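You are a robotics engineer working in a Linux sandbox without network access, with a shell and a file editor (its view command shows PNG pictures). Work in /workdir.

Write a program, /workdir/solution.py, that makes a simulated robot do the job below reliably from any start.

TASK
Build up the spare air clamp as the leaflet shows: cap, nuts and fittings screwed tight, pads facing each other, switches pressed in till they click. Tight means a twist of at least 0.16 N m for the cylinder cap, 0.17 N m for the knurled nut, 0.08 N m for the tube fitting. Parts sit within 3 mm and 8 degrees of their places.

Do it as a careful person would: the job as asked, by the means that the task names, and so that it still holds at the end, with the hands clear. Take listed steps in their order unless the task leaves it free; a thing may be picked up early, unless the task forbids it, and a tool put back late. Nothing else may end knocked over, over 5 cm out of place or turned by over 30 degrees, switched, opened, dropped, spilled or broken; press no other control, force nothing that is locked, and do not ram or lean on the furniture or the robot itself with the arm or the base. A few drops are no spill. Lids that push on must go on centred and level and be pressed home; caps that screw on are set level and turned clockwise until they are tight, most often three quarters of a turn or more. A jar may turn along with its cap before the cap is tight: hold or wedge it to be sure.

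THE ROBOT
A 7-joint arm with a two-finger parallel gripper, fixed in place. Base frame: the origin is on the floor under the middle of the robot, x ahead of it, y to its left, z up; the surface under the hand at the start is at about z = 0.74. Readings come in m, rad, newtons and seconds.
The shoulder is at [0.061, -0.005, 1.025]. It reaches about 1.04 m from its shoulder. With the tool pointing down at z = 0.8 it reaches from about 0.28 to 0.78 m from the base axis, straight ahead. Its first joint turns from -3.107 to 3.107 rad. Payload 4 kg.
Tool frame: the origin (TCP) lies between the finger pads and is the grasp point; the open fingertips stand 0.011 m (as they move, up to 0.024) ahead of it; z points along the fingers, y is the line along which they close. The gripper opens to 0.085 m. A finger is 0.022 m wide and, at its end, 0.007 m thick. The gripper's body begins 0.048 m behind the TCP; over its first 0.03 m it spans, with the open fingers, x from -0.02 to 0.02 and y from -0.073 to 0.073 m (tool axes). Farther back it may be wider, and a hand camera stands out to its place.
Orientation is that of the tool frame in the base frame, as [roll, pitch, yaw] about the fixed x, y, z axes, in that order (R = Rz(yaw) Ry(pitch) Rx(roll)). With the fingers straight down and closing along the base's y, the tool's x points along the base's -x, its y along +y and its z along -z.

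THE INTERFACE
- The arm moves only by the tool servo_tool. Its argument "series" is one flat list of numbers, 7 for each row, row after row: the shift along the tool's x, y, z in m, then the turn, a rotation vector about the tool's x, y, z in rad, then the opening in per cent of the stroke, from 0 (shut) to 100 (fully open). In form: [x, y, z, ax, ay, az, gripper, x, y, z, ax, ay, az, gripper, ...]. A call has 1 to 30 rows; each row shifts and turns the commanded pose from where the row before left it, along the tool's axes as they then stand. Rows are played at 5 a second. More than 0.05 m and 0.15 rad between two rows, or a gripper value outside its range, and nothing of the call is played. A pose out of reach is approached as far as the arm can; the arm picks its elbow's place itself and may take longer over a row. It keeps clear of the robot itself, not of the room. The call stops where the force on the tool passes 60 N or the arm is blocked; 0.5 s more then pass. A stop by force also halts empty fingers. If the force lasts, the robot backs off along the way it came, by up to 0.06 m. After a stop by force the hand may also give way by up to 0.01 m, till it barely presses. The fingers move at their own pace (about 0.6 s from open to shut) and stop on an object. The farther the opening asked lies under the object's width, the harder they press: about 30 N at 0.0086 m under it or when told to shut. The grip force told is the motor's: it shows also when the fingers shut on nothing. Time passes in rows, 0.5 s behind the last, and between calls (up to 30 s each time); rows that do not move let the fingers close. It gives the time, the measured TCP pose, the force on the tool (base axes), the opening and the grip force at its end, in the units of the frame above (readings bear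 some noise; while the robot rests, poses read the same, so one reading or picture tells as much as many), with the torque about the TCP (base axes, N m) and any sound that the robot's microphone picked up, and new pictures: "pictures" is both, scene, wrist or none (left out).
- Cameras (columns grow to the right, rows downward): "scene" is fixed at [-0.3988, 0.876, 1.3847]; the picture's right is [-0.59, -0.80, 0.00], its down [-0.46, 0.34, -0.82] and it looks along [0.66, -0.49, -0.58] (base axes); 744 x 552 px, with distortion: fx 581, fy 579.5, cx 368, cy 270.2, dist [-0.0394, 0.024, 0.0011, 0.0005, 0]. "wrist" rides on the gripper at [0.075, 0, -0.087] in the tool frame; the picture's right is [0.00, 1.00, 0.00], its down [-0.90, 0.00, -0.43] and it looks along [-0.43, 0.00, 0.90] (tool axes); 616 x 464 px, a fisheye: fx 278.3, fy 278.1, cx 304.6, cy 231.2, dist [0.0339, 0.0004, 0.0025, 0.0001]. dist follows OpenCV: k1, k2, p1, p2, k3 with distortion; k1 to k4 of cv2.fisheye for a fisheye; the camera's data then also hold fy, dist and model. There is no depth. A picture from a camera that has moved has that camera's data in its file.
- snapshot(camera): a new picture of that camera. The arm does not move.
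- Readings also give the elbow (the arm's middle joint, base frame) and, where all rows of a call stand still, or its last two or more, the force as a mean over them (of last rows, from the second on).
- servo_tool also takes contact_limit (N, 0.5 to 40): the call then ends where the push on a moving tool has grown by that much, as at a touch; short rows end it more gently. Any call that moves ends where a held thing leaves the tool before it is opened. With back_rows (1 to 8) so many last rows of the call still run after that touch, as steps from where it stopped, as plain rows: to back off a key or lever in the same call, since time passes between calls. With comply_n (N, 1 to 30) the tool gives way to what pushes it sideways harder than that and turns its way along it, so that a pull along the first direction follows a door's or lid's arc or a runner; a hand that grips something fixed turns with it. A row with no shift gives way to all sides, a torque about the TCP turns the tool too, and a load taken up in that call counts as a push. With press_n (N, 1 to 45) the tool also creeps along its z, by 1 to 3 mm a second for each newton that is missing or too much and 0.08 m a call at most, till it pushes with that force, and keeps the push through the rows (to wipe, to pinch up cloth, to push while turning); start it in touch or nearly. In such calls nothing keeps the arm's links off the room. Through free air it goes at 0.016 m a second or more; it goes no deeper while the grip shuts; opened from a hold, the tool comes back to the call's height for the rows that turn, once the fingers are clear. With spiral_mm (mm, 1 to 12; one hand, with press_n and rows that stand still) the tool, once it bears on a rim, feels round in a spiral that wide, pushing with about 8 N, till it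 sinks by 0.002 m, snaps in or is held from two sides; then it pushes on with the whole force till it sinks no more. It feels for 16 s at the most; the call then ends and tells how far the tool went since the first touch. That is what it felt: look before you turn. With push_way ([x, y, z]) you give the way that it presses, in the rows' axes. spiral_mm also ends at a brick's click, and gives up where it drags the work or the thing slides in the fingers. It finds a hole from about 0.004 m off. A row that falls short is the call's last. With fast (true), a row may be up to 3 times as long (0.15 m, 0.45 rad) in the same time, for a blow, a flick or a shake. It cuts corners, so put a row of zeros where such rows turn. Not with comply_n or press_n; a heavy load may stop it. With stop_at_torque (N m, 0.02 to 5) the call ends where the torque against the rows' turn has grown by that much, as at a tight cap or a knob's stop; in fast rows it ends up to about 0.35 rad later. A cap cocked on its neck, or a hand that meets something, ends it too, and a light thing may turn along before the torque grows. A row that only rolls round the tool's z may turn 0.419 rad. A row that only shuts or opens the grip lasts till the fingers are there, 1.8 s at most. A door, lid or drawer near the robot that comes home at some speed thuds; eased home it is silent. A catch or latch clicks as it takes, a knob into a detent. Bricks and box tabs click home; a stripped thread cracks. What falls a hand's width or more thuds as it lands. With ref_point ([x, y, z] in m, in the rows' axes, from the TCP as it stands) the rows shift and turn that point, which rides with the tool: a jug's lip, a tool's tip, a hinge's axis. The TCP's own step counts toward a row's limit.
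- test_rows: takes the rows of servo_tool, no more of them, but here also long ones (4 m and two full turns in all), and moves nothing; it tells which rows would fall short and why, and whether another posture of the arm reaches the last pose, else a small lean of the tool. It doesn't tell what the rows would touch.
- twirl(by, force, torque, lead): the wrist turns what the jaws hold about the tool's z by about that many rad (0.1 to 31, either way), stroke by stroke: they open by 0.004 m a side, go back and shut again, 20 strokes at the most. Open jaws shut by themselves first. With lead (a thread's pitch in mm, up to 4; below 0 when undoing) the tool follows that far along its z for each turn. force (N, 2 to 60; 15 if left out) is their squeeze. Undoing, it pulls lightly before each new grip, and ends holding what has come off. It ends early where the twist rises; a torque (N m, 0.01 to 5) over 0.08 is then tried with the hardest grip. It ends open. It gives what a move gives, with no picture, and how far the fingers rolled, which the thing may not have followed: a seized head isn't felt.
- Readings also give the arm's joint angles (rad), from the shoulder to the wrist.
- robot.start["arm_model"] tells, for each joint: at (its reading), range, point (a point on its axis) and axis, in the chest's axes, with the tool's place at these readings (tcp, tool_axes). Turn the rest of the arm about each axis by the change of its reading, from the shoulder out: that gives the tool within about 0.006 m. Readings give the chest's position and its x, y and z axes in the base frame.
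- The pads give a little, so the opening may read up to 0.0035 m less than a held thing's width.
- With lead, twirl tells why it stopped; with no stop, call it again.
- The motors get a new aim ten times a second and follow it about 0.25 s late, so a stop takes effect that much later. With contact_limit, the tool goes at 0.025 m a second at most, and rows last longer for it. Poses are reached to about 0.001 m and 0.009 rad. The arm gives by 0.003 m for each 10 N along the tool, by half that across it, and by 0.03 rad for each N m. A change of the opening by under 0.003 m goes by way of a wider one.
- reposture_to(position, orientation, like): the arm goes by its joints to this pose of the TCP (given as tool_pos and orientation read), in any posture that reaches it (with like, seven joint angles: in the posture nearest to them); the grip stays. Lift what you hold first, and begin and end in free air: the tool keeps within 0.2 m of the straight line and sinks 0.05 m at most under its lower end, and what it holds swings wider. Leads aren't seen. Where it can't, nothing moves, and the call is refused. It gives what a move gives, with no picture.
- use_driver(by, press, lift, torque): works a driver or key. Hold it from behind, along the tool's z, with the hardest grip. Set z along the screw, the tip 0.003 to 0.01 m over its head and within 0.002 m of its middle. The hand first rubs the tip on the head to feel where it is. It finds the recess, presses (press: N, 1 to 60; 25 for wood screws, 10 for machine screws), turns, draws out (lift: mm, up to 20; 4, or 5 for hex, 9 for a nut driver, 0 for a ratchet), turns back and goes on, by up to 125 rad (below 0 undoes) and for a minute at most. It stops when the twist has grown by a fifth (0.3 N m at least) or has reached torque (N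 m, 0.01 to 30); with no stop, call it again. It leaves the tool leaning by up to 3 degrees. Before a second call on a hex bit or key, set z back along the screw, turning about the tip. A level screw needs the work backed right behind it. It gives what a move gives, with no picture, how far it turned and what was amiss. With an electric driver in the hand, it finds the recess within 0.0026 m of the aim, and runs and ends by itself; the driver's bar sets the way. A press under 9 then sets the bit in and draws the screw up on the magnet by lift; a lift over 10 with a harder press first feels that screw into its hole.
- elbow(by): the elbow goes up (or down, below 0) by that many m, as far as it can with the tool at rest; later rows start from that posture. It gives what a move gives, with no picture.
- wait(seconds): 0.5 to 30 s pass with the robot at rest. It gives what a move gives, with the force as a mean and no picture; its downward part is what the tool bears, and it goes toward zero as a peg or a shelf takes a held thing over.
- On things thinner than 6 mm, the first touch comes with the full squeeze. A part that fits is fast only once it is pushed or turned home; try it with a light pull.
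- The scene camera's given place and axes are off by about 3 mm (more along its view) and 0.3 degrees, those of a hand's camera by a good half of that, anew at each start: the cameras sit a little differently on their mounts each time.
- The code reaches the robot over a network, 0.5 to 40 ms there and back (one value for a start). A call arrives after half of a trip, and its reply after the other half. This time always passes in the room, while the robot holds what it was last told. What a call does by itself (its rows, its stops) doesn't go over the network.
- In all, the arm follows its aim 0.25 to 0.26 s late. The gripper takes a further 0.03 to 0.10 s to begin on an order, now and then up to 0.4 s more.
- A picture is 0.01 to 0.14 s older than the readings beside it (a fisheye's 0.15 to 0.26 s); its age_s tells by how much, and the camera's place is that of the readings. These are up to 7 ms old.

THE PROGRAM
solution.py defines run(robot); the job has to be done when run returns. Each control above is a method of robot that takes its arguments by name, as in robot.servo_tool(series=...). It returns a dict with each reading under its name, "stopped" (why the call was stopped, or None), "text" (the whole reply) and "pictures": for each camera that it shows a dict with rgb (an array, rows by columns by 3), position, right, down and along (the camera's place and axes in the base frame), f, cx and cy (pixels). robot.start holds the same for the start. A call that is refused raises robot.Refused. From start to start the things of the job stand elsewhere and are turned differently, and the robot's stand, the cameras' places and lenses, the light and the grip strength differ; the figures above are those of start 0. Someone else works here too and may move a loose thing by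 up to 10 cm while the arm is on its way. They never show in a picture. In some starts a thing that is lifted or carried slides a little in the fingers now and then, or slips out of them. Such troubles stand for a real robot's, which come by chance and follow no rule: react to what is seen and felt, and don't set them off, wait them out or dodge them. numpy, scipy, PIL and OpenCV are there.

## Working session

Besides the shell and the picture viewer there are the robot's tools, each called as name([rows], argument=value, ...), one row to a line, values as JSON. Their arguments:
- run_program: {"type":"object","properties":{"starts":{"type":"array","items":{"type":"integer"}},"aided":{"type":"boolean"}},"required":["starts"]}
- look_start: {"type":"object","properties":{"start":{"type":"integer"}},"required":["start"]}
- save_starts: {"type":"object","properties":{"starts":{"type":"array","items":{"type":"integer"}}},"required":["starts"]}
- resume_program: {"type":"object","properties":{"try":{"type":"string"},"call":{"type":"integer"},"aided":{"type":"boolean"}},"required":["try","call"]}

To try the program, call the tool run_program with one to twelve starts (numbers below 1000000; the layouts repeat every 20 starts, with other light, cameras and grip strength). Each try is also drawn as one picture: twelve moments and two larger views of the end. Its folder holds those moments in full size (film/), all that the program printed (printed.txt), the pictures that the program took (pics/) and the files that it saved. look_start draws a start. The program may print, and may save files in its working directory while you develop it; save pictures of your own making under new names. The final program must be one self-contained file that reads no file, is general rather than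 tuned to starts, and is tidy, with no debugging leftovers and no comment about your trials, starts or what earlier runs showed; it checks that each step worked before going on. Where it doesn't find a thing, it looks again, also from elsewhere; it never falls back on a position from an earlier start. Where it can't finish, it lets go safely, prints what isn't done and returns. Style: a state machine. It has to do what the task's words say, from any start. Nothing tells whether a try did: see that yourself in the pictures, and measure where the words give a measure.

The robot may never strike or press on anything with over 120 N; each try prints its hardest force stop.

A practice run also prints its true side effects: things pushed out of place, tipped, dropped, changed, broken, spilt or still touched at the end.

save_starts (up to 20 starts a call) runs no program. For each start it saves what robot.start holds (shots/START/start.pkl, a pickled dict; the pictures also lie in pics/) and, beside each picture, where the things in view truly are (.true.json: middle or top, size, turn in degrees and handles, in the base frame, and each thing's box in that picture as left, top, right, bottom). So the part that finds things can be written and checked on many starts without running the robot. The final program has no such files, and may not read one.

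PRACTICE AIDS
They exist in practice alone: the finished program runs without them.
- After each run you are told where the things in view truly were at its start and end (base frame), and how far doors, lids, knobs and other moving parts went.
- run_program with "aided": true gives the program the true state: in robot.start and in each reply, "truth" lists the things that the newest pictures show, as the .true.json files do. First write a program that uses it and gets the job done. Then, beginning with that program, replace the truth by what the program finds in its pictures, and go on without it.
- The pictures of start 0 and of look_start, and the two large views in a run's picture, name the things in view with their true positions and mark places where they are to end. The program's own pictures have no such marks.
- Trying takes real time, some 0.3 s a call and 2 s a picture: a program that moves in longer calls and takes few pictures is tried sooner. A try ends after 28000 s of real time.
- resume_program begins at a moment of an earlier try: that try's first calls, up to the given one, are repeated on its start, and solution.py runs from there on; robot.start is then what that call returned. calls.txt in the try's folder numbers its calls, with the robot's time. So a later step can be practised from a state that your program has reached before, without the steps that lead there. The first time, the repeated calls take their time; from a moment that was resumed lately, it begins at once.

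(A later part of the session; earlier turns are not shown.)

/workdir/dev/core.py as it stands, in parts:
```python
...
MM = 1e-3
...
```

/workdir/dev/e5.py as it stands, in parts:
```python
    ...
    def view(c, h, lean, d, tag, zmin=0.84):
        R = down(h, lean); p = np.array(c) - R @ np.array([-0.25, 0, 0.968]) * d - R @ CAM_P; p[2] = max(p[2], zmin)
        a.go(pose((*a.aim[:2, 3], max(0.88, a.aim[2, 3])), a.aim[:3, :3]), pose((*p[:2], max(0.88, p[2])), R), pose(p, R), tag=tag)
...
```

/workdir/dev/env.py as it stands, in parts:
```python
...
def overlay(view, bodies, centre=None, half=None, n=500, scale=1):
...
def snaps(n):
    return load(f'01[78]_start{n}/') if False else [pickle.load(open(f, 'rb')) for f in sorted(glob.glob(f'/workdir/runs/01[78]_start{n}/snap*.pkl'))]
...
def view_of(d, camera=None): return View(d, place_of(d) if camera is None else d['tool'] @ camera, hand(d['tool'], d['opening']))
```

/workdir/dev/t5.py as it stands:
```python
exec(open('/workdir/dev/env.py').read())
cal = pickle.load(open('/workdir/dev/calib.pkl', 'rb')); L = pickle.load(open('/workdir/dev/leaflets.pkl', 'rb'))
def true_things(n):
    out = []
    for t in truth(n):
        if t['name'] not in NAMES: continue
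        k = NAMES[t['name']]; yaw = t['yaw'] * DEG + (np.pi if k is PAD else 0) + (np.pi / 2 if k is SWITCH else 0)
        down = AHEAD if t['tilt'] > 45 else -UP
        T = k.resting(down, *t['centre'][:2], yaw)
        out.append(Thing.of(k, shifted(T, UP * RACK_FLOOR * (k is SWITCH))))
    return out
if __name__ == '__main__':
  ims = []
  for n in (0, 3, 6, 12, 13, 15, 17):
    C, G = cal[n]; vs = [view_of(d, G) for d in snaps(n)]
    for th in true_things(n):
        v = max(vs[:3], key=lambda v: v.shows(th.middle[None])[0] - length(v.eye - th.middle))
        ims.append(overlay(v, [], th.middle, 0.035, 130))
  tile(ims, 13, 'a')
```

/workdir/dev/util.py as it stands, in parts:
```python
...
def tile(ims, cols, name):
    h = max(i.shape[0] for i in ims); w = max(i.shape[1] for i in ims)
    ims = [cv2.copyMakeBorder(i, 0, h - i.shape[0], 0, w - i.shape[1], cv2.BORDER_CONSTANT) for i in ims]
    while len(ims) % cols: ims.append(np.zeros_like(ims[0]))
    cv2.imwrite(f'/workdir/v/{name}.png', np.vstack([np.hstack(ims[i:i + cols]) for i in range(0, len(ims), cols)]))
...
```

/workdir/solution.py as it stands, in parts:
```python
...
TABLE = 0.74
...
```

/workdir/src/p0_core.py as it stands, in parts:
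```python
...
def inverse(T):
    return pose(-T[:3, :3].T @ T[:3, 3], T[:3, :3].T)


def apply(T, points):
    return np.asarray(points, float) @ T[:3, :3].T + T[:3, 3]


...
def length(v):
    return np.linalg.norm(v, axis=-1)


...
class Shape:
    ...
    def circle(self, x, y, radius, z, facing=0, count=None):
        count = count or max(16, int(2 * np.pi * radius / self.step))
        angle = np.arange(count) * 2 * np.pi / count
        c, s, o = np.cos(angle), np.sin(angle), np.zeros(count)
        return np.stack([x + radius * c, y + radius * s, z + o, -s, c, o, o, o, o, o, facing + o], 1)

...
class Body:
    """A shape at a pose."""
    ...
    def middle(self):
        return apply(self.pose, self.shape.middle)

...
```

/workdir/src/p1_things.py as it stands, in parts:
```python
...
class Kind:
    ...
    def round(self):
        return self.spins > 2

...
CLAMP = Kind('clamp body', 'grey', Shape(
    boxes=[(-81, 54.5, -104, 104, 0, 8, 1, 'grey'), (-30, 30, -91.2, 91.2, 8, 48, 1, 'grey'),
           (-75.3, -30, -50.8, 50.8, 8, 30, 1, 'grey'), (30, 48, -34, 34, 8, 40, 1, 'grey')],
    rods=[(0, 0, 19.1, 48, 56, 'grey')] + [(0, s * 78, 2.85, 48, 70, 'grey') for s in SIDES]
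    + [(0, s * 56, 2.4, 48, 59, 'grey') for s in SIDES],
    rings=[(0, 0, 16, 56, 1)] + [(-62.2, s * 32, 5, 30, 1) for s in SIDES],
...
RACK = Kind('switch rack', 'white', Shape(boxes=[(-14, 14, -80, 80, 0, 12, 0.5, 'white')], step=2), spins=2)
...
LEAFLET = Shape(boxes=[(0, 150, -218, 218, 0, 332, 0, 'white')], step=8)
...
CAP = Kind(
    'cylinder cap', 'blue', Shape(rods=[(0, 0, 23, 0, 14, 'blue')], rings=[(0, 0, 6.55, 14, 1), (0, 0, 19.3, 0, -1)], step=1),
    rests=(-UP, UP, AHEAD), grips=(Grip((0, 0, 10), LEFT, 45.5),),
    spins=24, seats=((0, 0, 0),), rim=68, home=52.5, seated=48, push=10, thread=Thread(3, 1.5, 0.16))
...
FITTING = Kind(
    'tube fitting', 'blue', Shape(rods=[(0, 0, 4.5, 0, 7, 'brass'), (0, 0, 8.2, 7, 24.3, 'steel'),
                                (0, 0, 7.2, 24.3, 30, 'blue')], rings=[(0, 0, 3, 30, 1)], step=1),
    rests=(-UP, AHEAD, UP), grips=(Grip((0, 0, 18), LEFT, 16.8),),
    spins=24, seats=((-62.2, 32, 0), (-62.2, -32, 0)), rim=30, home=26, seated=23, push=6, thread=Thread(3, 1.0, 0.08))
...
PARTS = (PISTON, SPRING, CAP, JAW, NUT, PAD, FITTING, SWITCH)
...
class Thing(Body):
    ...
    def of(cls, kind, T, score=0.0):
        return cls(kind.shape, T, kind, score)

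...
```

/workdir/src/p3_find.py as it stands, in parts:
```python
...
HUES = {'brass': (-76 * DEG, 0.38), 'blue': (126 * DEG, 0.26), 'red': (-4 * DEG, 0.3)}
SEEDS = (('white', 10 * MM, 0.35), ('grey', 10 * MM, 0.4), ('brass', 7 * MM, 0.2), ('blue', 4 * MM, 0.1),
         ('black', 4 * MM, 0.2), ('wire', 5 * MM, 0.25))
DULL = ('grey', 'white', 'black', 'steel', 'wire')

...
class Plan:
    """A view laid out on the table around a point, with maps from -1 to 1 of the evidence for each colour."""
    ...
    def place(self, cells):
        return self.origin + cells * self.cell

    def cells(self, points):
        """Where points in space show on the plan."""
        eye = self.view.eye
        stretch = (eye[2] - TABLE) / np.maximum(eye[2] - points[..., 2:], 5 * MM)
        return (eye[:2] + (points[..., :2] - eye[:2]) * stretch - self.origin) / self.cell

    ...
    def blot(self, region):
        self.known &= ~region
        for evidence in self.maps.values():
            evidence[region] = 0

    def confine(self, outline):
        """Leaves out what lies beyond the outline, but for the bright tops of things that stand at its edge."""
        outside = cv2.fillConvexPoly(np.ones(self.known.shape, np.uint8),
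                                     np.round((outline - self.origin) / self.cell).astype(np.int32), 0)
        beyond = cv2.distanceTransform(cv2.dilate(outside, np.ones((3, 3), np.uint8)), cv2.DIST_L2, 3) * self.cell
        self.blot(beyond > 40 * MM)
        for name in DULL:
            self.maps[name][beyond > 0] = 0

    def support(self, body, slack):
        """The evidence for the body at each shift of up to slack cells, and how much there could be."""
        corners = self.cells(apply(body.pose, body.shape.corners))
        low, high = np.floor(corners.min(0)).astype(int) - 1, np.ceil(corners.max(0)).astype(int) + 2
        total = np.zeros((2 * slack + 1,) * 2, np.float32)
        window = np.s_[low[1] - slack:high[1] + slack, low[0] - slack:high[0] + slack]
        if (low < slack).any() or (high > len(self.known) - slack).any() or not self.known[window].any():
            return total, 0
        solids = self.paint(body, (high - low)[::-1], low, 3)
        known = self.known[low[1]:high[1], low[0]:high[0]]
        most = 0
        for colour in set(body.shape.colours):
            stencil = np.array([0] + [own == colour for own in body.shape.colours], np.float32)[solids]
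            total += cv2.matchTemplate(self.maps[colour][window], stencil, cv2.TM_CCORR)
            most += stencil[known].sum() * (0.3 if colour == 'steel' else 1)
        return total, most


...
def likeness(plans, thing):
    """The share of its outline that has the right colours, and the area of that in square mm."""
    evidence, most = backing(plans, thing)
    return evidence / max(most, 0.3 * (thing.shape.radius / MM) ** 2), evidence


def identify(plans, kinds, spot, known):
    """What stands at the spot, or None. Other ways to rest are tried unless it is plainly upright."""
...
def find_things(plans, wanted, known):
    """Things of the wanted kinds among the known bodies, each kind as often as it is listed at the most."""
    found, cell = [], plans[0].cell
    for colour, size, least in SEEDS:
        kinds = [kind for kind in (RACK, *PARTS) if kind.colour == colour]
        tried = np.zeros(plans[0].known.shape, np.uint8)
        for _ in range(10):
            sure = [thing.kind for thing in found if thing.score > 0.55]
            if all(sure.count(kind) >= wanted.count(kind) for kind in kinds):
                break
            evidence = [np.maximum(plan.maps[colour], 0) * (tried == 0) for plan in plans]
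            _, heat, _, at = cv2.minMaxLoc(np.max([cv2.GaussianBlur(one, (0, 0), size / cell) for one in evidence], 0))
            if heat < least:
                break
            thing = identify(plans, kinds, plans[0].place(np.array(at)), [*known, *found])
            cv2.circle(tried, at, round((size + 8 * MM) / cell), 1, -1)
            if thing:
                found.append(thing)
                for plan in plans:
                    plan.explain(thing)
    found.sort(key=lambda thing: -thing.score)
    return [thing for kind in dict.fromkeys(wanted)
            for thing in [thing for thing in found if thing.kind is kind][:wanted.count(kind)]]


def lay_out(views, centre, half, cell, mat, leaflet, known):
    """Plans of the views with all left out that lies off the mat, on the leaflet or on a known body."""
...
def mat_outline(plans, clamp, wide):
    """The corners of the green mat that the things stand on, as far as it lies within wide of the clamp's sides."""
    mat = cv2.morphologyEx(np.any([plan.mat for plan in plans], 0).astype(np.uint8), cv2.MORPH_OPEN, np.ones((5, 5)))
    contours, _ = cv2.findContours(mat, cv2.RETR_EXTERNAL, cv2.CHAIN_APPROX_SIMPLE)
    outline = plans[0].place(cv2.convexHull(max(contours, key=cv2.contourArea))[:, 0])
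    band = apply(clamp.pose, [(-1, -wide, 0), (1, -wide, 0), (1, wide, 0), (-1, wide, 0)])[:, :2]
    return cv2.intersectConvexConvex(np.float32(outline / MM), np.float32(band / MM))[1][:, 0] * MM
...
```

View /workdir/start0/pics/000_scene.png

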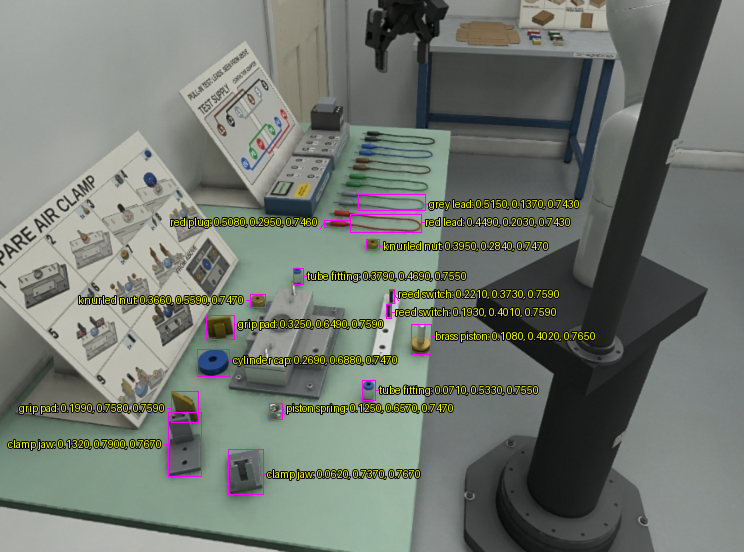

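```bash
cd /workdir; python3 - <<'EOF'
import re
p='src/p3_find.py'; s=open(p).read()
s=s.replace("""SEEDS = (('white', 10 * MM, 0.35), ('grey', 10 * MM, 0.4), ('brass', 7 * MM, 0.2), ('blue', 4 * MM, 0.1),
         ('black', 4 * MM, 0.2), ('wire', 5 * MM, 0.25))
""","""SEEDS = (('white', 10, 12, 0.35), ('grey', 10, 15, 0.4), ('brass', 7, 15, 0.2), ('blue', 4, 22, 0.1),
         ('black', 4, 22, 0.2), ('wire', 5, 8, 0.25))  # colour, size and height of a patch in mm, least evidence
""")
old=s[s.index("    found, cell = [], plans[0].cell\n    for colour, size, least in SEEDS:"):s.index("            if thing:\n                found.append(thing)")]
new='''    found, cell = [], plans[0].cell
    for colour, size, height, least in SEEDS:
        kinds = [kind for kind in (RACK, *PARTS) if kind.colour == colour]
        fresh = [np.ones(plan.known.shape, np.uint8) for plan in plans]
        for _ in range(12):
            sure = [thing.kind for thing in found if thing.score > 0.55]
            if all(sure.count(kind) >= wanted.count(kind) for kind in kinds):
                break
            heat, seed = max((plan.hottest(colour, size * MM, height * MM, mask) for plan, mask in zip(plans, fresh)),
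                             key=lambda spot: spot[0])
            if heat < least:
                break
            for plan, mask in zip(plans, fresh):
                cv2.circle(mask, np.round(plan.cells(seed)).astype(int).tolist(), round((size + 8) * MM / cell), 0, -1)
            thing = identify(plans, kinds, seed[:2], [*known, *found])
'''
s=s.replace(old,new)
s=s.replace('''    def support(self, body, slack):''','''    def hottest(self, colour, size, height, mask):
        """The strongest patch of the colour within the mask: its evidence, and its place if it is at that height."""
        evidence = np.maximum(self.maps[colour], 0) * mask
        _, heat, _, at = cv2.minMaxLoc(cv2.GaussianBlur(evidence, (0, 0), size / self.cell))
        ray = self.view.eye - (*self.place(np.array(at)), TABLE)
        return heat, self.view.eye - ray * (1 - height / ray[2])

    def support(self, body, slack):''')
open(p,'w').write(s)
EOF
(python3 dev/t7.py "range(0,20,2)" > /tmp/a.txt &  python3 dev/t7.py "range(1,20,2)" > /tmp/b.txt; wait); sort -n /tmp/a.txt /tmp/b.txt
```

```text
0 [array([-160.,  -70.,    6.])] ['reed switch 0.4mm -12deg', 'reed switch 0.5mm -13deg'] 13.2 {'piston': 0.73, 'spring': 0.7, 'er cap': 0.97, 'jaw': 0.7, 'ed nut': 0.77, 'ip pad': 0.85, 'itting': 0.71, 'switch': 0.71}
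1 [array([-160.,  -70.,    6.])] ['reed switch 0.2mm 7deg'] 15.0 {'piston': 0.77, 'spring': 0.64, 'er cap': 0.94, 'jaw': 0.6, 'ed nut': 0.78, 'ip pad': 0.68, 'itting': 0.64, 'switch': 0.74}
2 [array([-160.,  -70.,    6.])] ['reed switch 0.3mm 9deg', 'reed switch 0.4mm 81deg'] 21.2 {'piston': 0.56, 'spring': 0.57, 'er cap': 0.94, 'jaw': 0.5, 'ed nut': 0.79, 'ip pad': 0.75, 'itting': 0.48, 'switch': 0.6}
3 [array([-165.,  -70.,    6.])] ['reed switch 0.4mm 15deg'] 29.7 {'piston': 0.59, 'spring': 0.38, 'er cap': 0.78, 'jaw': 0.47, 'ed nut': 0.62, 'ip pad': 0.63, 'itting': 0.45, 'switch': 0.58}
4 [array([-160.,  -70.,    6.])] ['reed switch 0.9mm 21deg', 'reed switch 0.1mm -11deg'] 16.3 {'piston': 0.7, 'spring': 0.54, 'er cap': 0.97, 'jaw': 0.64, 'ed nut': 0.78, 'ip pad': 0.78, 'itting': 0.61, 'switch': 0.64}
5 [array([-160.,  -71.,    6.])] ['spring 1.8mm 0deg'] 16.1 {'piston': 0.72, 'spring': 0.6, 'er cap': 0.97, 'jaw': 0.56, 'ed nut': 0.77, 'ip pad': 0.8, 'itting': 0.65, 'switch': 0.71}
6 [array([-160.,  -70.,    6.])] ['MISS spring', 'reed switch 0.9mm -5deg', 'MISS tube fitting', 'FALSE spring [0.55 0.17 0.75] 0.55'] 16.3 {'piston': 0.68, 'spring': 0.55, 'er cap': 0.73, 'jaw': 0.65, 'ed nut': 0.76, 'ip pad': 0.72, 'itting': 0.63, 'switch': 0.65}
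7 [array([-166.,  -70.,    6.])] ['MISS tube fitting'] 16.6 {'piston': 0.81, 'spring': 0.68, 'er cap': 0.91, 'jaw': 0.72, 'ed nut': 0.81, 'ip pad': 0.83, 'itting': 0.69, 'switch': 0.72}
8 [array([-160.,  -70.,    6.])] ['reed switch 0.8mm 6deg'] 11.5 {'piston': 0.66, 'spring': 0.73, 'er cap': 0.99, 'jaw': 0.69, 'ed nut': 0.79, 'ip pad': 0.77, 'itting': 0.72, 'switch': 0.76}
9 [array([-160.,  -70.,    6.])] ['reed switch 0.1mm 7deg'] 15.0 {'piston': 0.65, 'spring': 0.6, 'er cap': 0.94, 'jaw': 0.58, 'ed nut': 0.79, 'ip pad': 0.71, 'itting': 0.64, 'switch': 0.72}
10 [array([-160.,  -70.,    6.])] [] 13.2 {'piston': 0.7, 'spring': 0.64, 'er cap': 0.95, 'jaw': 0.69, 'ed nut': 0.75, 'ip pad': 0.71, 'itting': 0.67, 'switch': 0.69}
11 [array([-160.,  -70.,    6.])] ['reed switch 0.6mm 8deg', 'reed switch 0.2mm 6deg'] 11.9 {'piston': 0.73, 'spring': 0.67, 'er cap': 0.95, 'jaw': 0.63, 'ed nut': 0.79, 'ip pad': 0.75, 'itting': 0.73, 'switch': 0.7}
12 [array([-160.,  -70.,    6.])] ['reed switch 0.1mm 6deg'] 10.7 {'piston': 0.67, 'spring': 0.85, 'er cap': 0.91, 'jaw': 0.61, 'ed nut': 0.82, 'ip pad': 0.84, 'itting': 0.74, 'switch': 0.72}
13 [array([-160.,  -70.,    6.])] ['MISS tube fitting', 'reed switch 0.3mm 7deg', 'reed switch 1.3mm 36deg'] 21.1 {'piston': 0.62, 'spring': 0.52, 'er cap': 0.92, 'jaw': 0.59, 'ed nut': 0.73, 'ip pad': 0.81, 'itting': 0.53, 'switch': 0.49}
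14 [array([-160.,  -70.,    6.])] ['reed switch 0.6mm 74deg'] 12.9 {'piston': 0.76, 'spring': 0.63, 'er cap': 0.96, 'jaw': 0.64, 'ed nut': 0.73, 'ip pad': 0.79, 'itting': 0.68, 'switch': 0.63}
15 [array([-160.,  -70.,    6.])] ['reed switch 0.6mm -16deg', 'reed switch 0.3mm -20deg'] 21.4 {'piston': 0.63, 'spring': 0.39, 'er cap': 0.79, 'jaw': 0.49, 'ed nut': 0.72, 'ip pad': 0.7, 'itting': 0.42, 'switch': 0.57}
16 [array([-160.,  -70.,    6.])] ['reed switch 0.1mm -10deg'] 11.9 {'piston': 0.78, 'spring': 0.65, 'er cap': 0.99, 'jaw': 0.71, 'ed nut': 0.79, 'ip pad': 0.77, 'itting': 0.63, 'switch': 0.73}
17 [array([-160.,  -70.,    6.])] ['MISS tube fitting', 'reed switch 0.2mm 6deg'] 16.8 {'piston': 0.7, 'spring': 0.63, 'er cap': 0.97, 'jaw': 0.66, 'ed nut': 0.85, 'ip pad': 0.77, 'itting': 0.67, 'switch': 0.71}
18 [array([-160.,  -70.,    6.])] ['reed switch 0.3mm 7deg'] 16.9 {'piston': 0.7, 'spring': 0.7, 'er cap': 0.94, 'jaw': 0.51, 'ed nut': 0.78, 'ip pad': 0.76, 'itting': 0.64, 'switch': 0.71}
19 [array([-160.,  -70.,    6.])] ['reed switch 0.4mm -8deg'] 14.9 {'piston': 0.69, 'spring': 0.58, 'er cap': 0.97, 'jaw': 0.61, 'ed nut': 0.82, 'ip pad': 0.87, 'itting': 0.68, 'switch': 0.73}
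```

```bash
cd /workdir; cat > dev/t10.py <<'EOF'
only=1
exec(open('/workdir/dev/t7.py').read())
ims=[]
for n in (6,7,13,17):
    C, G = cal[n]; vs = [view_of(d, G) for d in snaps(n)]
    for th in true_things(n):
        if th.kind is FITTING and not th.upright:
            print(n, th.middle.round(3), apply(inverse(C), th.middle).round(3))
            for v in vs[:5]: ims.append(overlay(v, [], th.middle, 0.035, 200))
tile(ims,5,'a')
EOF
python3 dev/t10.py; (python3 dev/t7.py "[6,7]" d | grep -E "fitting|^[0-9]" | cut -c1-420 > /tmp/a.txt &  python3 dev/t7.py "[13,17]" d | grep -E "fitting|^[0-9]" | cut -c1-420 > /tmp/b.txt; wait); cat /tmp/a.txt /tmp/b.txt
```

```text
6 [0.55 0.17 0.75] [-0.07 -0.15  0.01]
7 [0.58 0.15 0.75] [ 0.05 -0.13  0.01]
13 [0.36 0.42 0.75] [-0.03 -0.14  0.01]
17 [0.34 0.6  0.75] [0.09 0.05 0.01]
     [0.24 0.49] [('tube fitting', [-0.0, -0.0, -1.0], np.float32(0.35), 450, 0.63)]
     [0.24 0.49] [('tube fitting', [-0.0, -0.0, -1.0], np.float32(0.35), 450, 0.63)]
     [0.46 0.65] [('cylinder cap', [-0.0, -0.0, -1.0], np.float32(0.9), 283, 0.73), ('tube fitting', [-0.0, -0.0, -1.0], np.float32(0.84), 203, 0.36)]
     [0.12 0.36] [('tube fitting', [1.0, -0.0, -0.0], np.float32(0.26), 258, 0.09)]
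     [0.13 0.34] [('tube fitting', [1.0, -0.0, -0.0], np.float32(0.26), 255, 0.09), ('tube fitting', [0.0, -0.0, 1.0], np.float32(0.31), 113, 0.1)]
6 [array([-160.,  -70.,    6.])] ['MISS spring', 'reed switch 0.9mm -5deg', 'MISS tube fitting', 'FALSE spring [0.55 0.17 0.75] 0.55'] 17.4 {'piston': 0.68, 'spring': 0.55, 'er cap': 0.73, 'jaw': 0.65, 'ed nut': 0.76, 'ip pad': 0.72, 'itting': 0.63, 'switch': 0.65}
     [0.29 0.56] [('tube fitting', [1.0, -0.0, -0.0], np.float32(0.3), 305, 0.12)]
     [0.3  0.54] [('tube fitting', [1.0, -0.0, -0.0], np.float32(0.23), 248, 0.15)]
     [ 0.52 -0.02] [('tube fitting', [-0.0, -0.0, -1.0], np.float32(0.49), 326, 0.67)]
     [ 0.52 -0.02] [('tube fitting', [-0.0, -0.0, -1.0], np.float32(0.49), 326, 0.67)]
     [0.28 0.57] [('tube fitting', [1.0, -0.0, -0.0], np.float32(0.27), 284, 0.12)]
     [0.3  0.57] [('tube fitting', [1.0, -0.0, -0.0], np.float32(0.2), 222, 0.14)]
7 [array([-166.,  -70.,    6.])] ['MISS tube fitting'] 18.0 {'piston': 0.81, 'spring': 0.68, 'er cap': 0.91, 'jaw': 0.72, 'ed nut': 0.81, 'ip pad': 0.83, 'itting': 0.69, 'switch': 0.72}
     [-0.07  0.54] [('tube fitting', [1.0, -0.0, -0.0], np.float32(0.23), 145, 0.06)]
     [0.24 0.28] [('tube fitting', [-0.0, -0.0, -1.0], np.float32(0.28), 391, 0.53)]
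     [0.24 0.28] [('tube fitting', [-0.0, -0.0, -1.0], np.float32(0.28), 391, 0.53)]
     [-0.1   0.56] [('tube fitting', [0.0, -0.0, 1.0], np.float32(0.31), 111, 0.13)]
13 [array([-160.,  -70.,    6.])] ['MISS tube fitting', 'reed switch 0.3mm 7deg', 'reed switch 1.3mm 36deg'] 21.9 {'piston': 0.62, 'spring': 0.52, 'er cap': 0.92, 'jaw': 0.59, 'ed nut': 0.73, 'ip pad': 0.81, 'itting': 0.53, 'switch': 0.49}
     [0.18 0.45] [('tube fitting', [-0.0, -0.0, -1.0], np.float32(0.55), 964, 0.66)]
17 [array([-160.,  -70.,    6.])] ['MISS tube fitting', 'reed switch 0.2mm 6deg'] 15.2 {'piston': 0.7, 'spring': 0.63, 'er cap': 0.97, 'jaw': 0.66, 'ed nut': 0.85, 'ip pad': 0.77, 'itting': 0.67, 'switch': 0.71}
```

View /workdir/v/a.png

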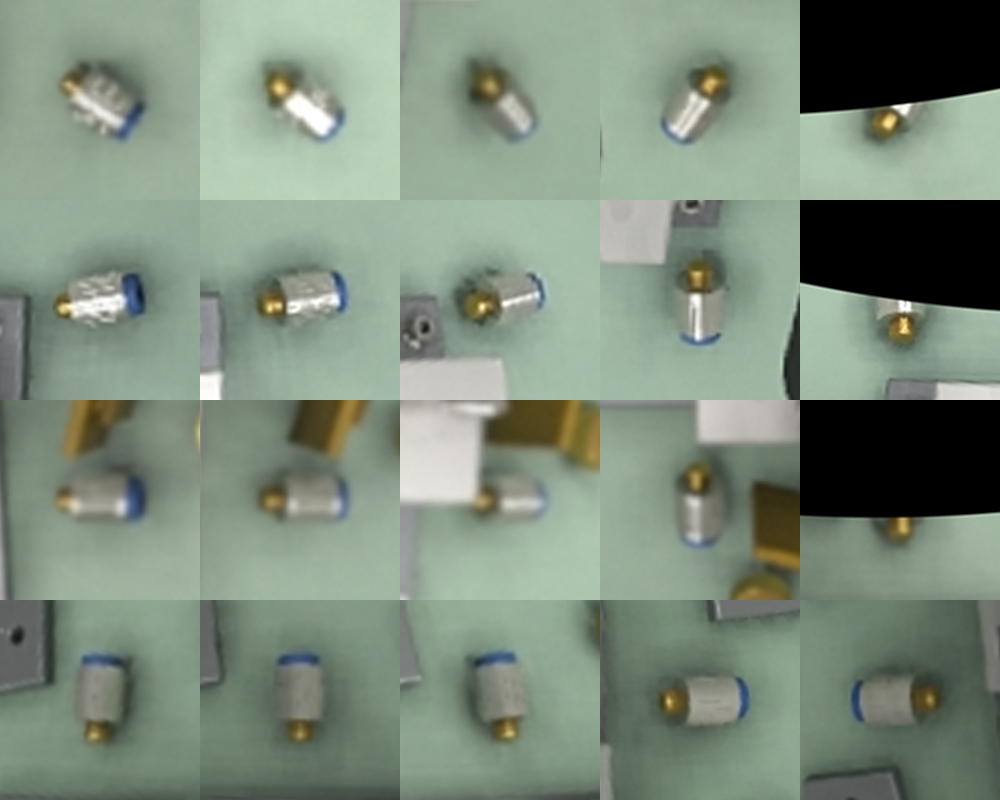

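```bash
cd /workdir; cat > dev/t10.py <<'EOF'
only=1
exec(open('/workdir/dev/t7.py').read())
ims=[]
for n in (6,7,13,17):
    C, G = cal[n]; vs = [view_of(d, G) for d in snaps(n)][:5]; clamp = Thing.of(CLAMP, C)
    lf = Body(LEAFLET, L[n]); mat = mat_outline([Plan(v, C[:2, 3], 0.46, 3 * MM) for v in vs], clamp, 0.37)
    plans = lay_out(vs, C[:2, 3], 0.46, 2 * MM, mat, lf, [clamp])
    for th in true_things(n):
        if th.kind is FITTING and not th.upright:
            DEBUG=True
            for p in plans:
                mask=np.zeros(p.known.shape,np.uint8); cv2.circle(mask, np.round(p.cells(th.middle)).astype(int).tolist(), 15, 1, -1)
                print([round(p.hottest(c,4*MM,0.01,mask)[0],2) for c in ('blue','brass')], end=' ')
            print()
            identify(plans,[FITTING],th.middle[:2],[clamp])
EOF
python3 dev/t10.py | cut -c1-600
```

```text
[0.27, 0.06] [0.0, 0.47] [0.0, 0.67] [0.0, 0.61] [0.0, 0.5] 
     [0.55 0.17] []
     [0.55 0.17] [('tube fitting', [1.0, -0.0, -0.0], np.float32(0.37), 515, 0.58)]
[0.52, 0.17] [0.25, 0.49] [0.0, 0.68] [0.06, 0.61] [0.0, 0.57] 
     [0.58 0.16] []
     [0.58 0.16] [('tube fitting', [1.0, -0.0, -0.0], np.float32(0.52), 723, 0.6)]
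[0.45, 0.79] [0.02, 0.81] [0.0, 0.74] [0.0, 0.77] [0.0, 0.35] 
     [0.36 0.42] []
     [0.36 0.42] [('tube fitting', [0.0, -0.0, 1.0], np.float32(0.83), 887, 0.17)]
[0.28, 0.41] [0.31, 0.38] [0.34, 0.41] [0.29, 0.56] [0.26, 0.56] 
     [0.34 0.6 ] []
     [0.34 0.6 ] [('tube fitting', [1.0, -0.0, -0.0], np.float32(0.56), 856, 0.59)]
```

```bash
cd /workdir; cat > dev/t11.py <<'EOF'
only=1
exec(open('/workdir/dev/t7.py').read())
_id = identify
def identify(plans, kinds, spot, known):
    t = _id(plans, kinds, spot, known)
    if t is not None and t.kind is not RACK:
        ok = any(th.kind is t.kind and length(th.middle - t.middle) < 0.004 for th in TT)
        LOG.append((ok, t.kind.name, t.upright, round(t.score,2), round(float(likeness(plans,t)[0]),2)))
    return t
for n in eval(sys.argv[1]):
    C, G = cal[n]; vs = [view_of(d, G) for d in snaps(n)][:5]; clamp = Thing.of(CLAMP, C); TT = true_things(n); LOG=[]
    lf = Body(LEAFLET, L[n]); mat = mat_outline([Plan(v, C[:2, 3], 0.46, 3 * MM) for v in vs], clamp, 0.37)
    plans = lay_out(vs, C[:2, 3], 0.46, 2 * MM, mat, lf, [clamp])
    found = find_things(plans, [RACK] + [k for k in PARTS for _ in k.seats], [clamp])
    print(n, 'FALSE', [l[1:] for l in LOG if not l[0]], 'lowTRUE', [l[1:] for l in LOG if l[0] and (l[3] < 0.52 or l[4] < 0.3)])
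EOF
(python3 dev/t11.py "range(0,20,2)" > /tmp/a.txt &  python3 dev/t11.py "range(1,20,2)" > /tmp/b.txt; wait); sort -n /tmp/a.txt /tmp/b.txt | sed 's/np.True_/U/g; s/np.False_/L/g'
```

```text
0 FALSE [] lowTRUE []
1 FALSE [] lowTRUE []
2 FALSE [] lowTRUE [('jaw', U, 0.5, 0.56), ('tube fitting', U, 0.48, 0.52)]
3 FALSE [] lowTRUE [('jaw', U, 0.47, 0.64), ('jaw', U, 0.5, 0.68), ('tube fitting', U, 0.45, 0.45), ('spring', U, 0.38, 0.41)]
4 FALSE [('cylinder cap', L, 0.36, 0.31)] lowTRUE []
5 FALSE [] lowTRUE []
6 FALSE [('cylinder cap', L, 0.31, 0.35), ('spring', L, 0.55, 0.48)] lowTRUE []
7 FALSE [('spring', U, 0.41, 0.5)] lowTRUE []
8 FALSE [] lowTRUE []
9 FALSE [] lowTRUE []
10 FALSE [] lowTRUE []
11 FALSE [] lowTRUE []
12 FALSE [] lowTRUE []
13 FALSE [('spring', U, 0.35, 0.5)] lowTRUE [('tube fitting', U, 0.53, 0.27), ('reed switch', U, 0.49, 0.39)]
14 FALSE [] lowTRUE []
15 FALSE [] lowTRUE [('jaw', U, 0.49, 0.54), ('tube fitting', U, 0.42, 0.43), ('spring', U, 0.39, 0.64)]
16 FALSE [] lowTRUE []
17 FALSE [] lowTRUE []
18 FALSE [('cylinder cap', L, 0.3, 0.29)] lowTRUE [('jaw', U, 0.51, 0.5)]
19 FALSE [] lowTRUE []
```

```bash
cd /workdir; cat > dev/t12.py <<'EOF'
only=1
exec(open('/workdir/dev/t7.py').read())
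_id = identify
def identify(plans, kinds, spot, known):
    t = _id(plans, kinds, spot, known)
    if FITTING in kinds: print('  ', (apply(inverse(C), (*spot, TABLE))[:2]*1000).round(), t and (t.kind.name, round(t.score,2)))
    return t
for n in eval(sys.argv[1]):
    C, G = cal[n]; vs = [view_of(d, G) for d in snaps(n)][:5]; clamp = Thing.of(CLAMP, C); TT = true_things(n); LOG=[]
    print(n, [(apply(inverse(C), t.middle)[:2]*1000).round() for t in TT if t.kind in (CAP, FITTING)])
    lf = Body(LEAFLET, L[n]); mat = mat_outline([Plan(v, C[:2, 3], 0.46, 3 * MM) for v in vs], clamp, 0.37)
    plans = lay_out(vs, C[:2, 3], 0.46, 2 * MM, mat, lf, [clamp])
    found = find_things(plans, [RACK] + [k for k in PARTS for _ in k.seats], [clamp])
EOF
(python3 dev/t12.py "[6,7]" > /tmp/a.txt &  python3 dev/t12.py "[13,17]" > /tmp/b.txt; wait); cat /tmp/a.txt /tmp/b.txt
```

```text
6 [array([232., 271.]), array([-67., 286.]), array([ -73., -152.])]
   [-237.  271.] None
   [-237.  200.] ('cylinder cap', 0.31)
   [-229.  252.] None
   [-68. 290.] ('tube fitting', 0.63)
   [206. 253.] ('cylinder cap', 0.73)
   [-245.  251.] None
   [-246.  283.] None
   [-226.  163.] None
   [-230.  283.] None
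   [-223.  268.] None
   [-250.  265.] None
   [-223.  239.] None
7 [array([-107.,   91.]), array([  54., -132.]), array([ -11., -300.])]
   [-100.   70.] ('cylinder cap', 0.91)
   [-237.  270.] None
   [-237.  199.] None
   [-242.  220.] None
   [-231.  179.] None
   [-242.  246.] None
   [-225.  253.] None
   [ -11. -306.] ('tube fitting', 0.69)
   [-225.  162.] None
   [-246.  283.] None
   [-229.  212.] None
   [-229.  283.] None
13 [array([ 46., 143.]), array([ -31., -141.]), array([-205., -154.])]
   [ 43. 127.] ('cylinder cap', 0.92)
   [-239.  269.] None
   [-240.  203.] None
   [-247.  225.] None
   [-234.  183.] None
   [-247.  246.] None
   [-230.  252.] None
   [-209. -162.] ('tube fitting', 0.53)
   [-251.  281.] None
   [-228.  167.] None
   [-254.  211.] None
   [-234.  282.] None
17 [array([173., 273.]), array([-130.,   56.]), array([90., 47.])]
   [162. 257.] ('cylinder cap', 0.97)
   [-239.  202.] None
   [-236.  275.] None
   [-244.  223.] None
   [-232.  182.] None
   [-244.  247.] None
   [-229.  257.] None
   [-132.   57.] ('tube fitting', 0.67)
   [-228.  164.] None
   [-249.  283.] None
   [-247.  191.] None
   [-231.  212.] None
```

```bash
cd /workdir; python3 - <<'EOF'
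p='src/p3_find.py'; s=open(p).read()
old=s[s.index("    def confine(self, outline):"):s.index("    def hottest(")]
new='''    def confine(self, outline):
        """Leaves out what lies beyond the outline, but for the bright tops of things that stand at its edge."""
        inside, behind = np.zeros((2, *self.known.shape), np.uint8)
        for region, height, margin in ((inside, 0, 3), (behind, 30 * MM, 9)):
            corners = self.cells(np.column_stack([outline, np.full(len(outline), TABLE + height)]))
            region[:] = cv2.erode(cv2.fillConvexPoly(region, np.round(corners).astype(np.int32), 1), np.ones((margin,) * 2))
        self.blot((inside | behind) == 0)
        for name in DULL:
            self.maps[name][inside == 0] = 0

'''
s=s.replace(old,new).replace("for _ in range(12):\n            sure","for _ in range(14):\n            sure")
open(p,'w').write(s)
EOF
(python3 dev/t7.py "range(0,20,2)" > /tmp/a.txt &  python3 dev/t7.py "range(1,20,2)" > /tmp/b.txt; wait); sort -n /tmp/a.txt /tmp/b.txt | sed "s/'reed switch [^']*',* *//g" | cut -c1-150
```

```text
0 [array([-160.,  -70.,    6.])] [] 9.5 {'piston': 0.73, 'spring': 0.7, 'er cap': 0.97, 'jaw': 0.7, 'ed nut': 0.77, 'ip pad': 0.85, 'itting': 0.71, 's
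1 [array([-160.,  -70.,    6.])] [] 11.5 {'piston': 0.77, 'spring': 0.64, 'er cap': 0.94, 'jaw': 0.6, 'ed nut': 0.78, 'ip pad': 0.68, 'itting': 0.64, 
2 [array([-160.,  -70.,    6.])] [] 23.5 {'piston': 0.56, 'spring': 0.57, 'er cap': 0.94, 'jaw': 0.5, 'ed nut': 0.79, 'ip pad': 0.75, 'itting': 0.48, 
3 [array([-165.,  -70.,    6.])] [] 27.5 {'piston': 0.59, 'spring': 0.38, 'er cap': 0.78, 'jaw': 0.47, 'ed nut': 0.62, 'ip pad': 0.63, 'itting': 0.45,
4 [array([-160.,  -70.,    6.])] [] 12.0 {'piston': 0.7, 'spring': 0.54, 'er cap': 0.97, 'jaw': 0.64, 'ed nut': 0.78, 'ip pad': 0.78, 'itting': 0.61, 
5 [array([-160.,  -71.,    6.])] ['spring 1.8mm 0deg'] 13.5 {'piston': 0.72, 'spring': 0.6, 'er cap': 0.97, 'jaw': 0.56, 'ed nut': 0.77, 'ip pad': 0.8
6 [array([-160.,  -70.,    6.])] ['tube fitting 1.6mm 0deg'] 15.4 {'piston': 0.68, 'spring': 0.63, 'er cap': 0.74, 'jaw': 0.65, 'ed nut': 0.76, 'ip pa
7 [array([-166.,  -70.,    6.])] [] 12.1 {'piston': 0.81, 'spring': 0.68, 'er cap': 0.91, 'jaw': 0.72, 'ed nut': 0.81, 'ip pad': 0.83, 'itting': 0.6, 
8 [array([-160.,  -70.,    6.])] [] 8.7 {'piston': 0.66, 'spring': 0.73, 'er cap': 0.99, 'jaw': 0.69, 'ed nut': 0.79, 'ip pad': 0.77, 'itting': 0.72, 
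9 [array([-160.,  -70.,    6.])] [] 12.9 {'piston': 0.65, 'spring': 0.6, 'er cap': 0.94, 'jaw': 0.58, 'ed nut': 0.79, 'ip pad': 0.71, 'itting': 0.64, 
10 [array([-160.,  -70.,    6.])] [] 13.5 {'piston': 0.7, 'spring': 0.64, 'er cap': 0.95, 'jaw': 0.69, 'ed nut': 0.75, 'ip pad': 0.71, 'itting': 0.67,
11 [array([-160.,  -70.,    6.])] [] 12.8 {'piston': 0.73, 'spring': 0.67, 'er cap': 0.95, 'jaw': 0.63, 'ed nut': 0.79, 'ip pad': 0.75, 'itting': 0.73
12 [array([-160.,  -70.,    6.])] [] 12.0 {'piston': 0.67, 'spring': 0.85, 'er cap': 0.91, 'jaw': 0.61, 'ed nut': 0.82, 'ip pad': 0.84, 'itting': 0.74
13 [array([-160.,  -70.,    6.])] ['tube fitting 2.2mm 0deg', ] 21.3 {'piston': 0.62, 'spring': 0.52, 'er cap': 0.92, 'jaw': 0.59, 'ed nut': 0.73, 'ip
14 [array([-160.,  -70.,    6.])] [] 13.0 {'piston': 0.76, 'spring': 0.63, 'er cap': 0.96, 'jaw': 0.64, 'ed nut': 0.73, 'ip pad': 0.79, 'itting': 0.68
15 [array([-160.,  -70.,    6.])] [] 22.4 {'piston': 0.63, 'spring': 0.39, 'er cap': 0.79, 'jaw': 0.49, 'ed nut': 0.72, 'ip pad': 0.7, 'itting': 0.42,
16 [array([-160.,  -70.,    6.])] [] 11.9 {'piston': 0.78, 'spring': 0.65, 'er cap': 0.99, 'jaw': 0.71, 'ed nut': 0.79, 'ip pad': 0.77, 'itting': 0.63
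17 [array([-160.,  -70.,    6.])] [] 14.3 {'piston': 0.7, 'spring': 0.63, 'er cap': 0.97, 'jaw': 0.66, 'ed nut': 0.85, 'ip pad': 0.77, 'itting': 0.59,
18 [array([-160.,  -70.,    6.])] [] 14.5 {'piston': 0.7, 'spring': 0.7, 'er cap': 0.94, 'jaw': 0.51, 'ed nut': 0.78, 'ip pad': 0.76, 'itting': 0.64, 
19 [array([-160.,  -70.,    6.])] [] 13.0 {'piston': 0.69, 'spring': 0.58, 'er cap': 0.97, 'jaw': 0.61, 'ed nut': 0.82, 'ip pad': 0.87, 'itting': 0.68
```

```bash
cd /workdir; df -h . | tail -1; ls runs/017_start0 runs/017_start0/pics | head -40; cat runs/017_start0/calls.txt | head; grep -h -i "heard\|stopped\|left the\|TOUCH\|asked" runs/01[345]_start19/printed.txt | cut -c150-520 | sort | uniq -c | sort -rn | head -8; cat dev/util.py
```

```text
/dev/vda        252G  2.0G   80G   3% /
runs/017_start0:
calls.txt
film
film.png
pics
printed.txt
snap000.pkl
snap001.pkl
snap002.pkl
snap003.pkl
snap004.pkl
snap005.pkl
solution.py

runs/017_start0/pics:
000_scene.json
000_scene.png
000_wrist.json
000_wrist.png
004_wrist.json
004_wrist.png
007_wrist.json
007_wrist.png
011_wrist.json
011_wrist.png
015_wrist.json
015_wrist.png
019_wrist.json
019_wrist.png
022_wrist.json
022_wrist.png
1 9.2 s servo_tool
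2 10.2 s wait
3 10.2 s snapshot
4 12.0 s servo_tool
5 13.0 s wait
6 13.1 s snapshot
7 14.6 s servo_tool
8 15.7 s wait
9 15.7 s snapshot
10 18.9 s servo_tool
      1 w 22: the force on the tool changed by as much as was asked; the commanded pose now lies on the row's line, as far along as the tool got
      1 row 18: the force on the tool changed by as much as was asked; the commanded pose now lies on the row's line, as far along as the tool got
      1 ped in row 4: the torque grew by the amount asked; the commanded pose is now the measured one
      1 ow 12: the force on the tool changed by as much as was asked; the commanded pose now lies on the row's line, as far along as the tool got
      1 n row 17: the force on the tool changed by as much as was asked; the commanded pose now lies on the row's line, as far along as the tool got
      1 d in row 7: the force on the tool changed by as much as was asked; the commanded pose now lies on the row's line, as far along as the tool got
      1 d in row 3: the torque grew by the amount asked; the commanded pose is now the measured one
      1  snap
import cv2, numpy as np, pickle, glob
def load(run):
    return [pickle.load(open(f, 'rb')) for f in sorted(glob.glob(f'/workdir/runs/{run}*/snap*.pkl'))]
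def proj(p, X):
    X = np.atleast_2d(X) - p['position']
    x, y, z = X @ p['right'], X @ p['down'], X @ p['along']
    r = np.hypot(x, y) + 1e-12; t = np.arctan2(r, z); k = p['dist']
    d = t * (1 + k[0]*t**2 + k[1]*t**4 + k[2]*t**6 + k[3]*t**8)
    return np.stack([p['cx'] + p['f'] * d * x / r, p['cy'] + p['fy'] * d * y / r], -1)
def virt(p, c, half, n=500, up=(0, 0, 1)):
    """pinhole re-rendering centred on c; half = half width in m at c"""
    c = np.array(c, float); z = c - p['position']; z /= np.linalg.norm(z)
    x = -p['right'] + z * (p['right'] @ z); x /= np.linalg.norm(x); y = np.cross(z, x)
    half = np.broadcast_to(half, 2); m = int(n * half[1] / half[0])
    u, v = np.meshgrid(np.linspace(-half[0], half[0], n), np.linspace(-half[1], half[1], m))
    uv = proj(p, (c + u[..., None] * x + v[..., None] * y).reshape(-1, 3)).astype(np.float32).reshape(m, n, 2)
    return cv2.remap(p['rgb'][..., ::-1].copy(), uv[..., 0], uv[..., 1], cv2.INTER_CUBIC)
def tile(ims, cols, name):
    h = max(i.shape[0] for i in ims); w = max(i.shape[1] for i in ims)
    ims = [cv2.copyMakeBorder(i, 0, h - i.shape[0], 0, w - i.shape[1], cv2.BORDER_CONSTANT) for i in ims]
    while len(ims) % cols: ims.append(np.zeros_like(ims[0]))
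    cv2.imwrite(f'/workdir/v/{name}.png', np.vstack([np.hstack(ims[i:i + cols]) for i in range(0, len(ims), cols)]))
def vray(p, c, half, n, uv):
    c = np.array(c, float); z = c - p['position']; z /= np.linalg.norm(z)
    x = -p['right'] + z * (p['right'] @ z); x /= np.linalg.norm(x); y = np.cross(z, x)
    half = np.broadcast_to(half, 2); m = int(n * half[1] / half[0])
    q = c + x * half[0] * (2 * uv[0] / (n - 1) - 1) + y * half[1] * (2 * uv[1] / (m - 1) - 1)
    d = q - p['position']; return p['position'], d / np.linalg.norm(d)
def tri(rays):
    A = sum(np.eye(3) - np.outer(d, d) for o, d in rays); b = sum((np.eye(3) - np.outer(d, d)) @ o for o, d in rays)
    X = np.linalg.solve(A, b)
    return X, max(np.linalg.norm(np.cross(X - o, d)) for o, d in rays)
```

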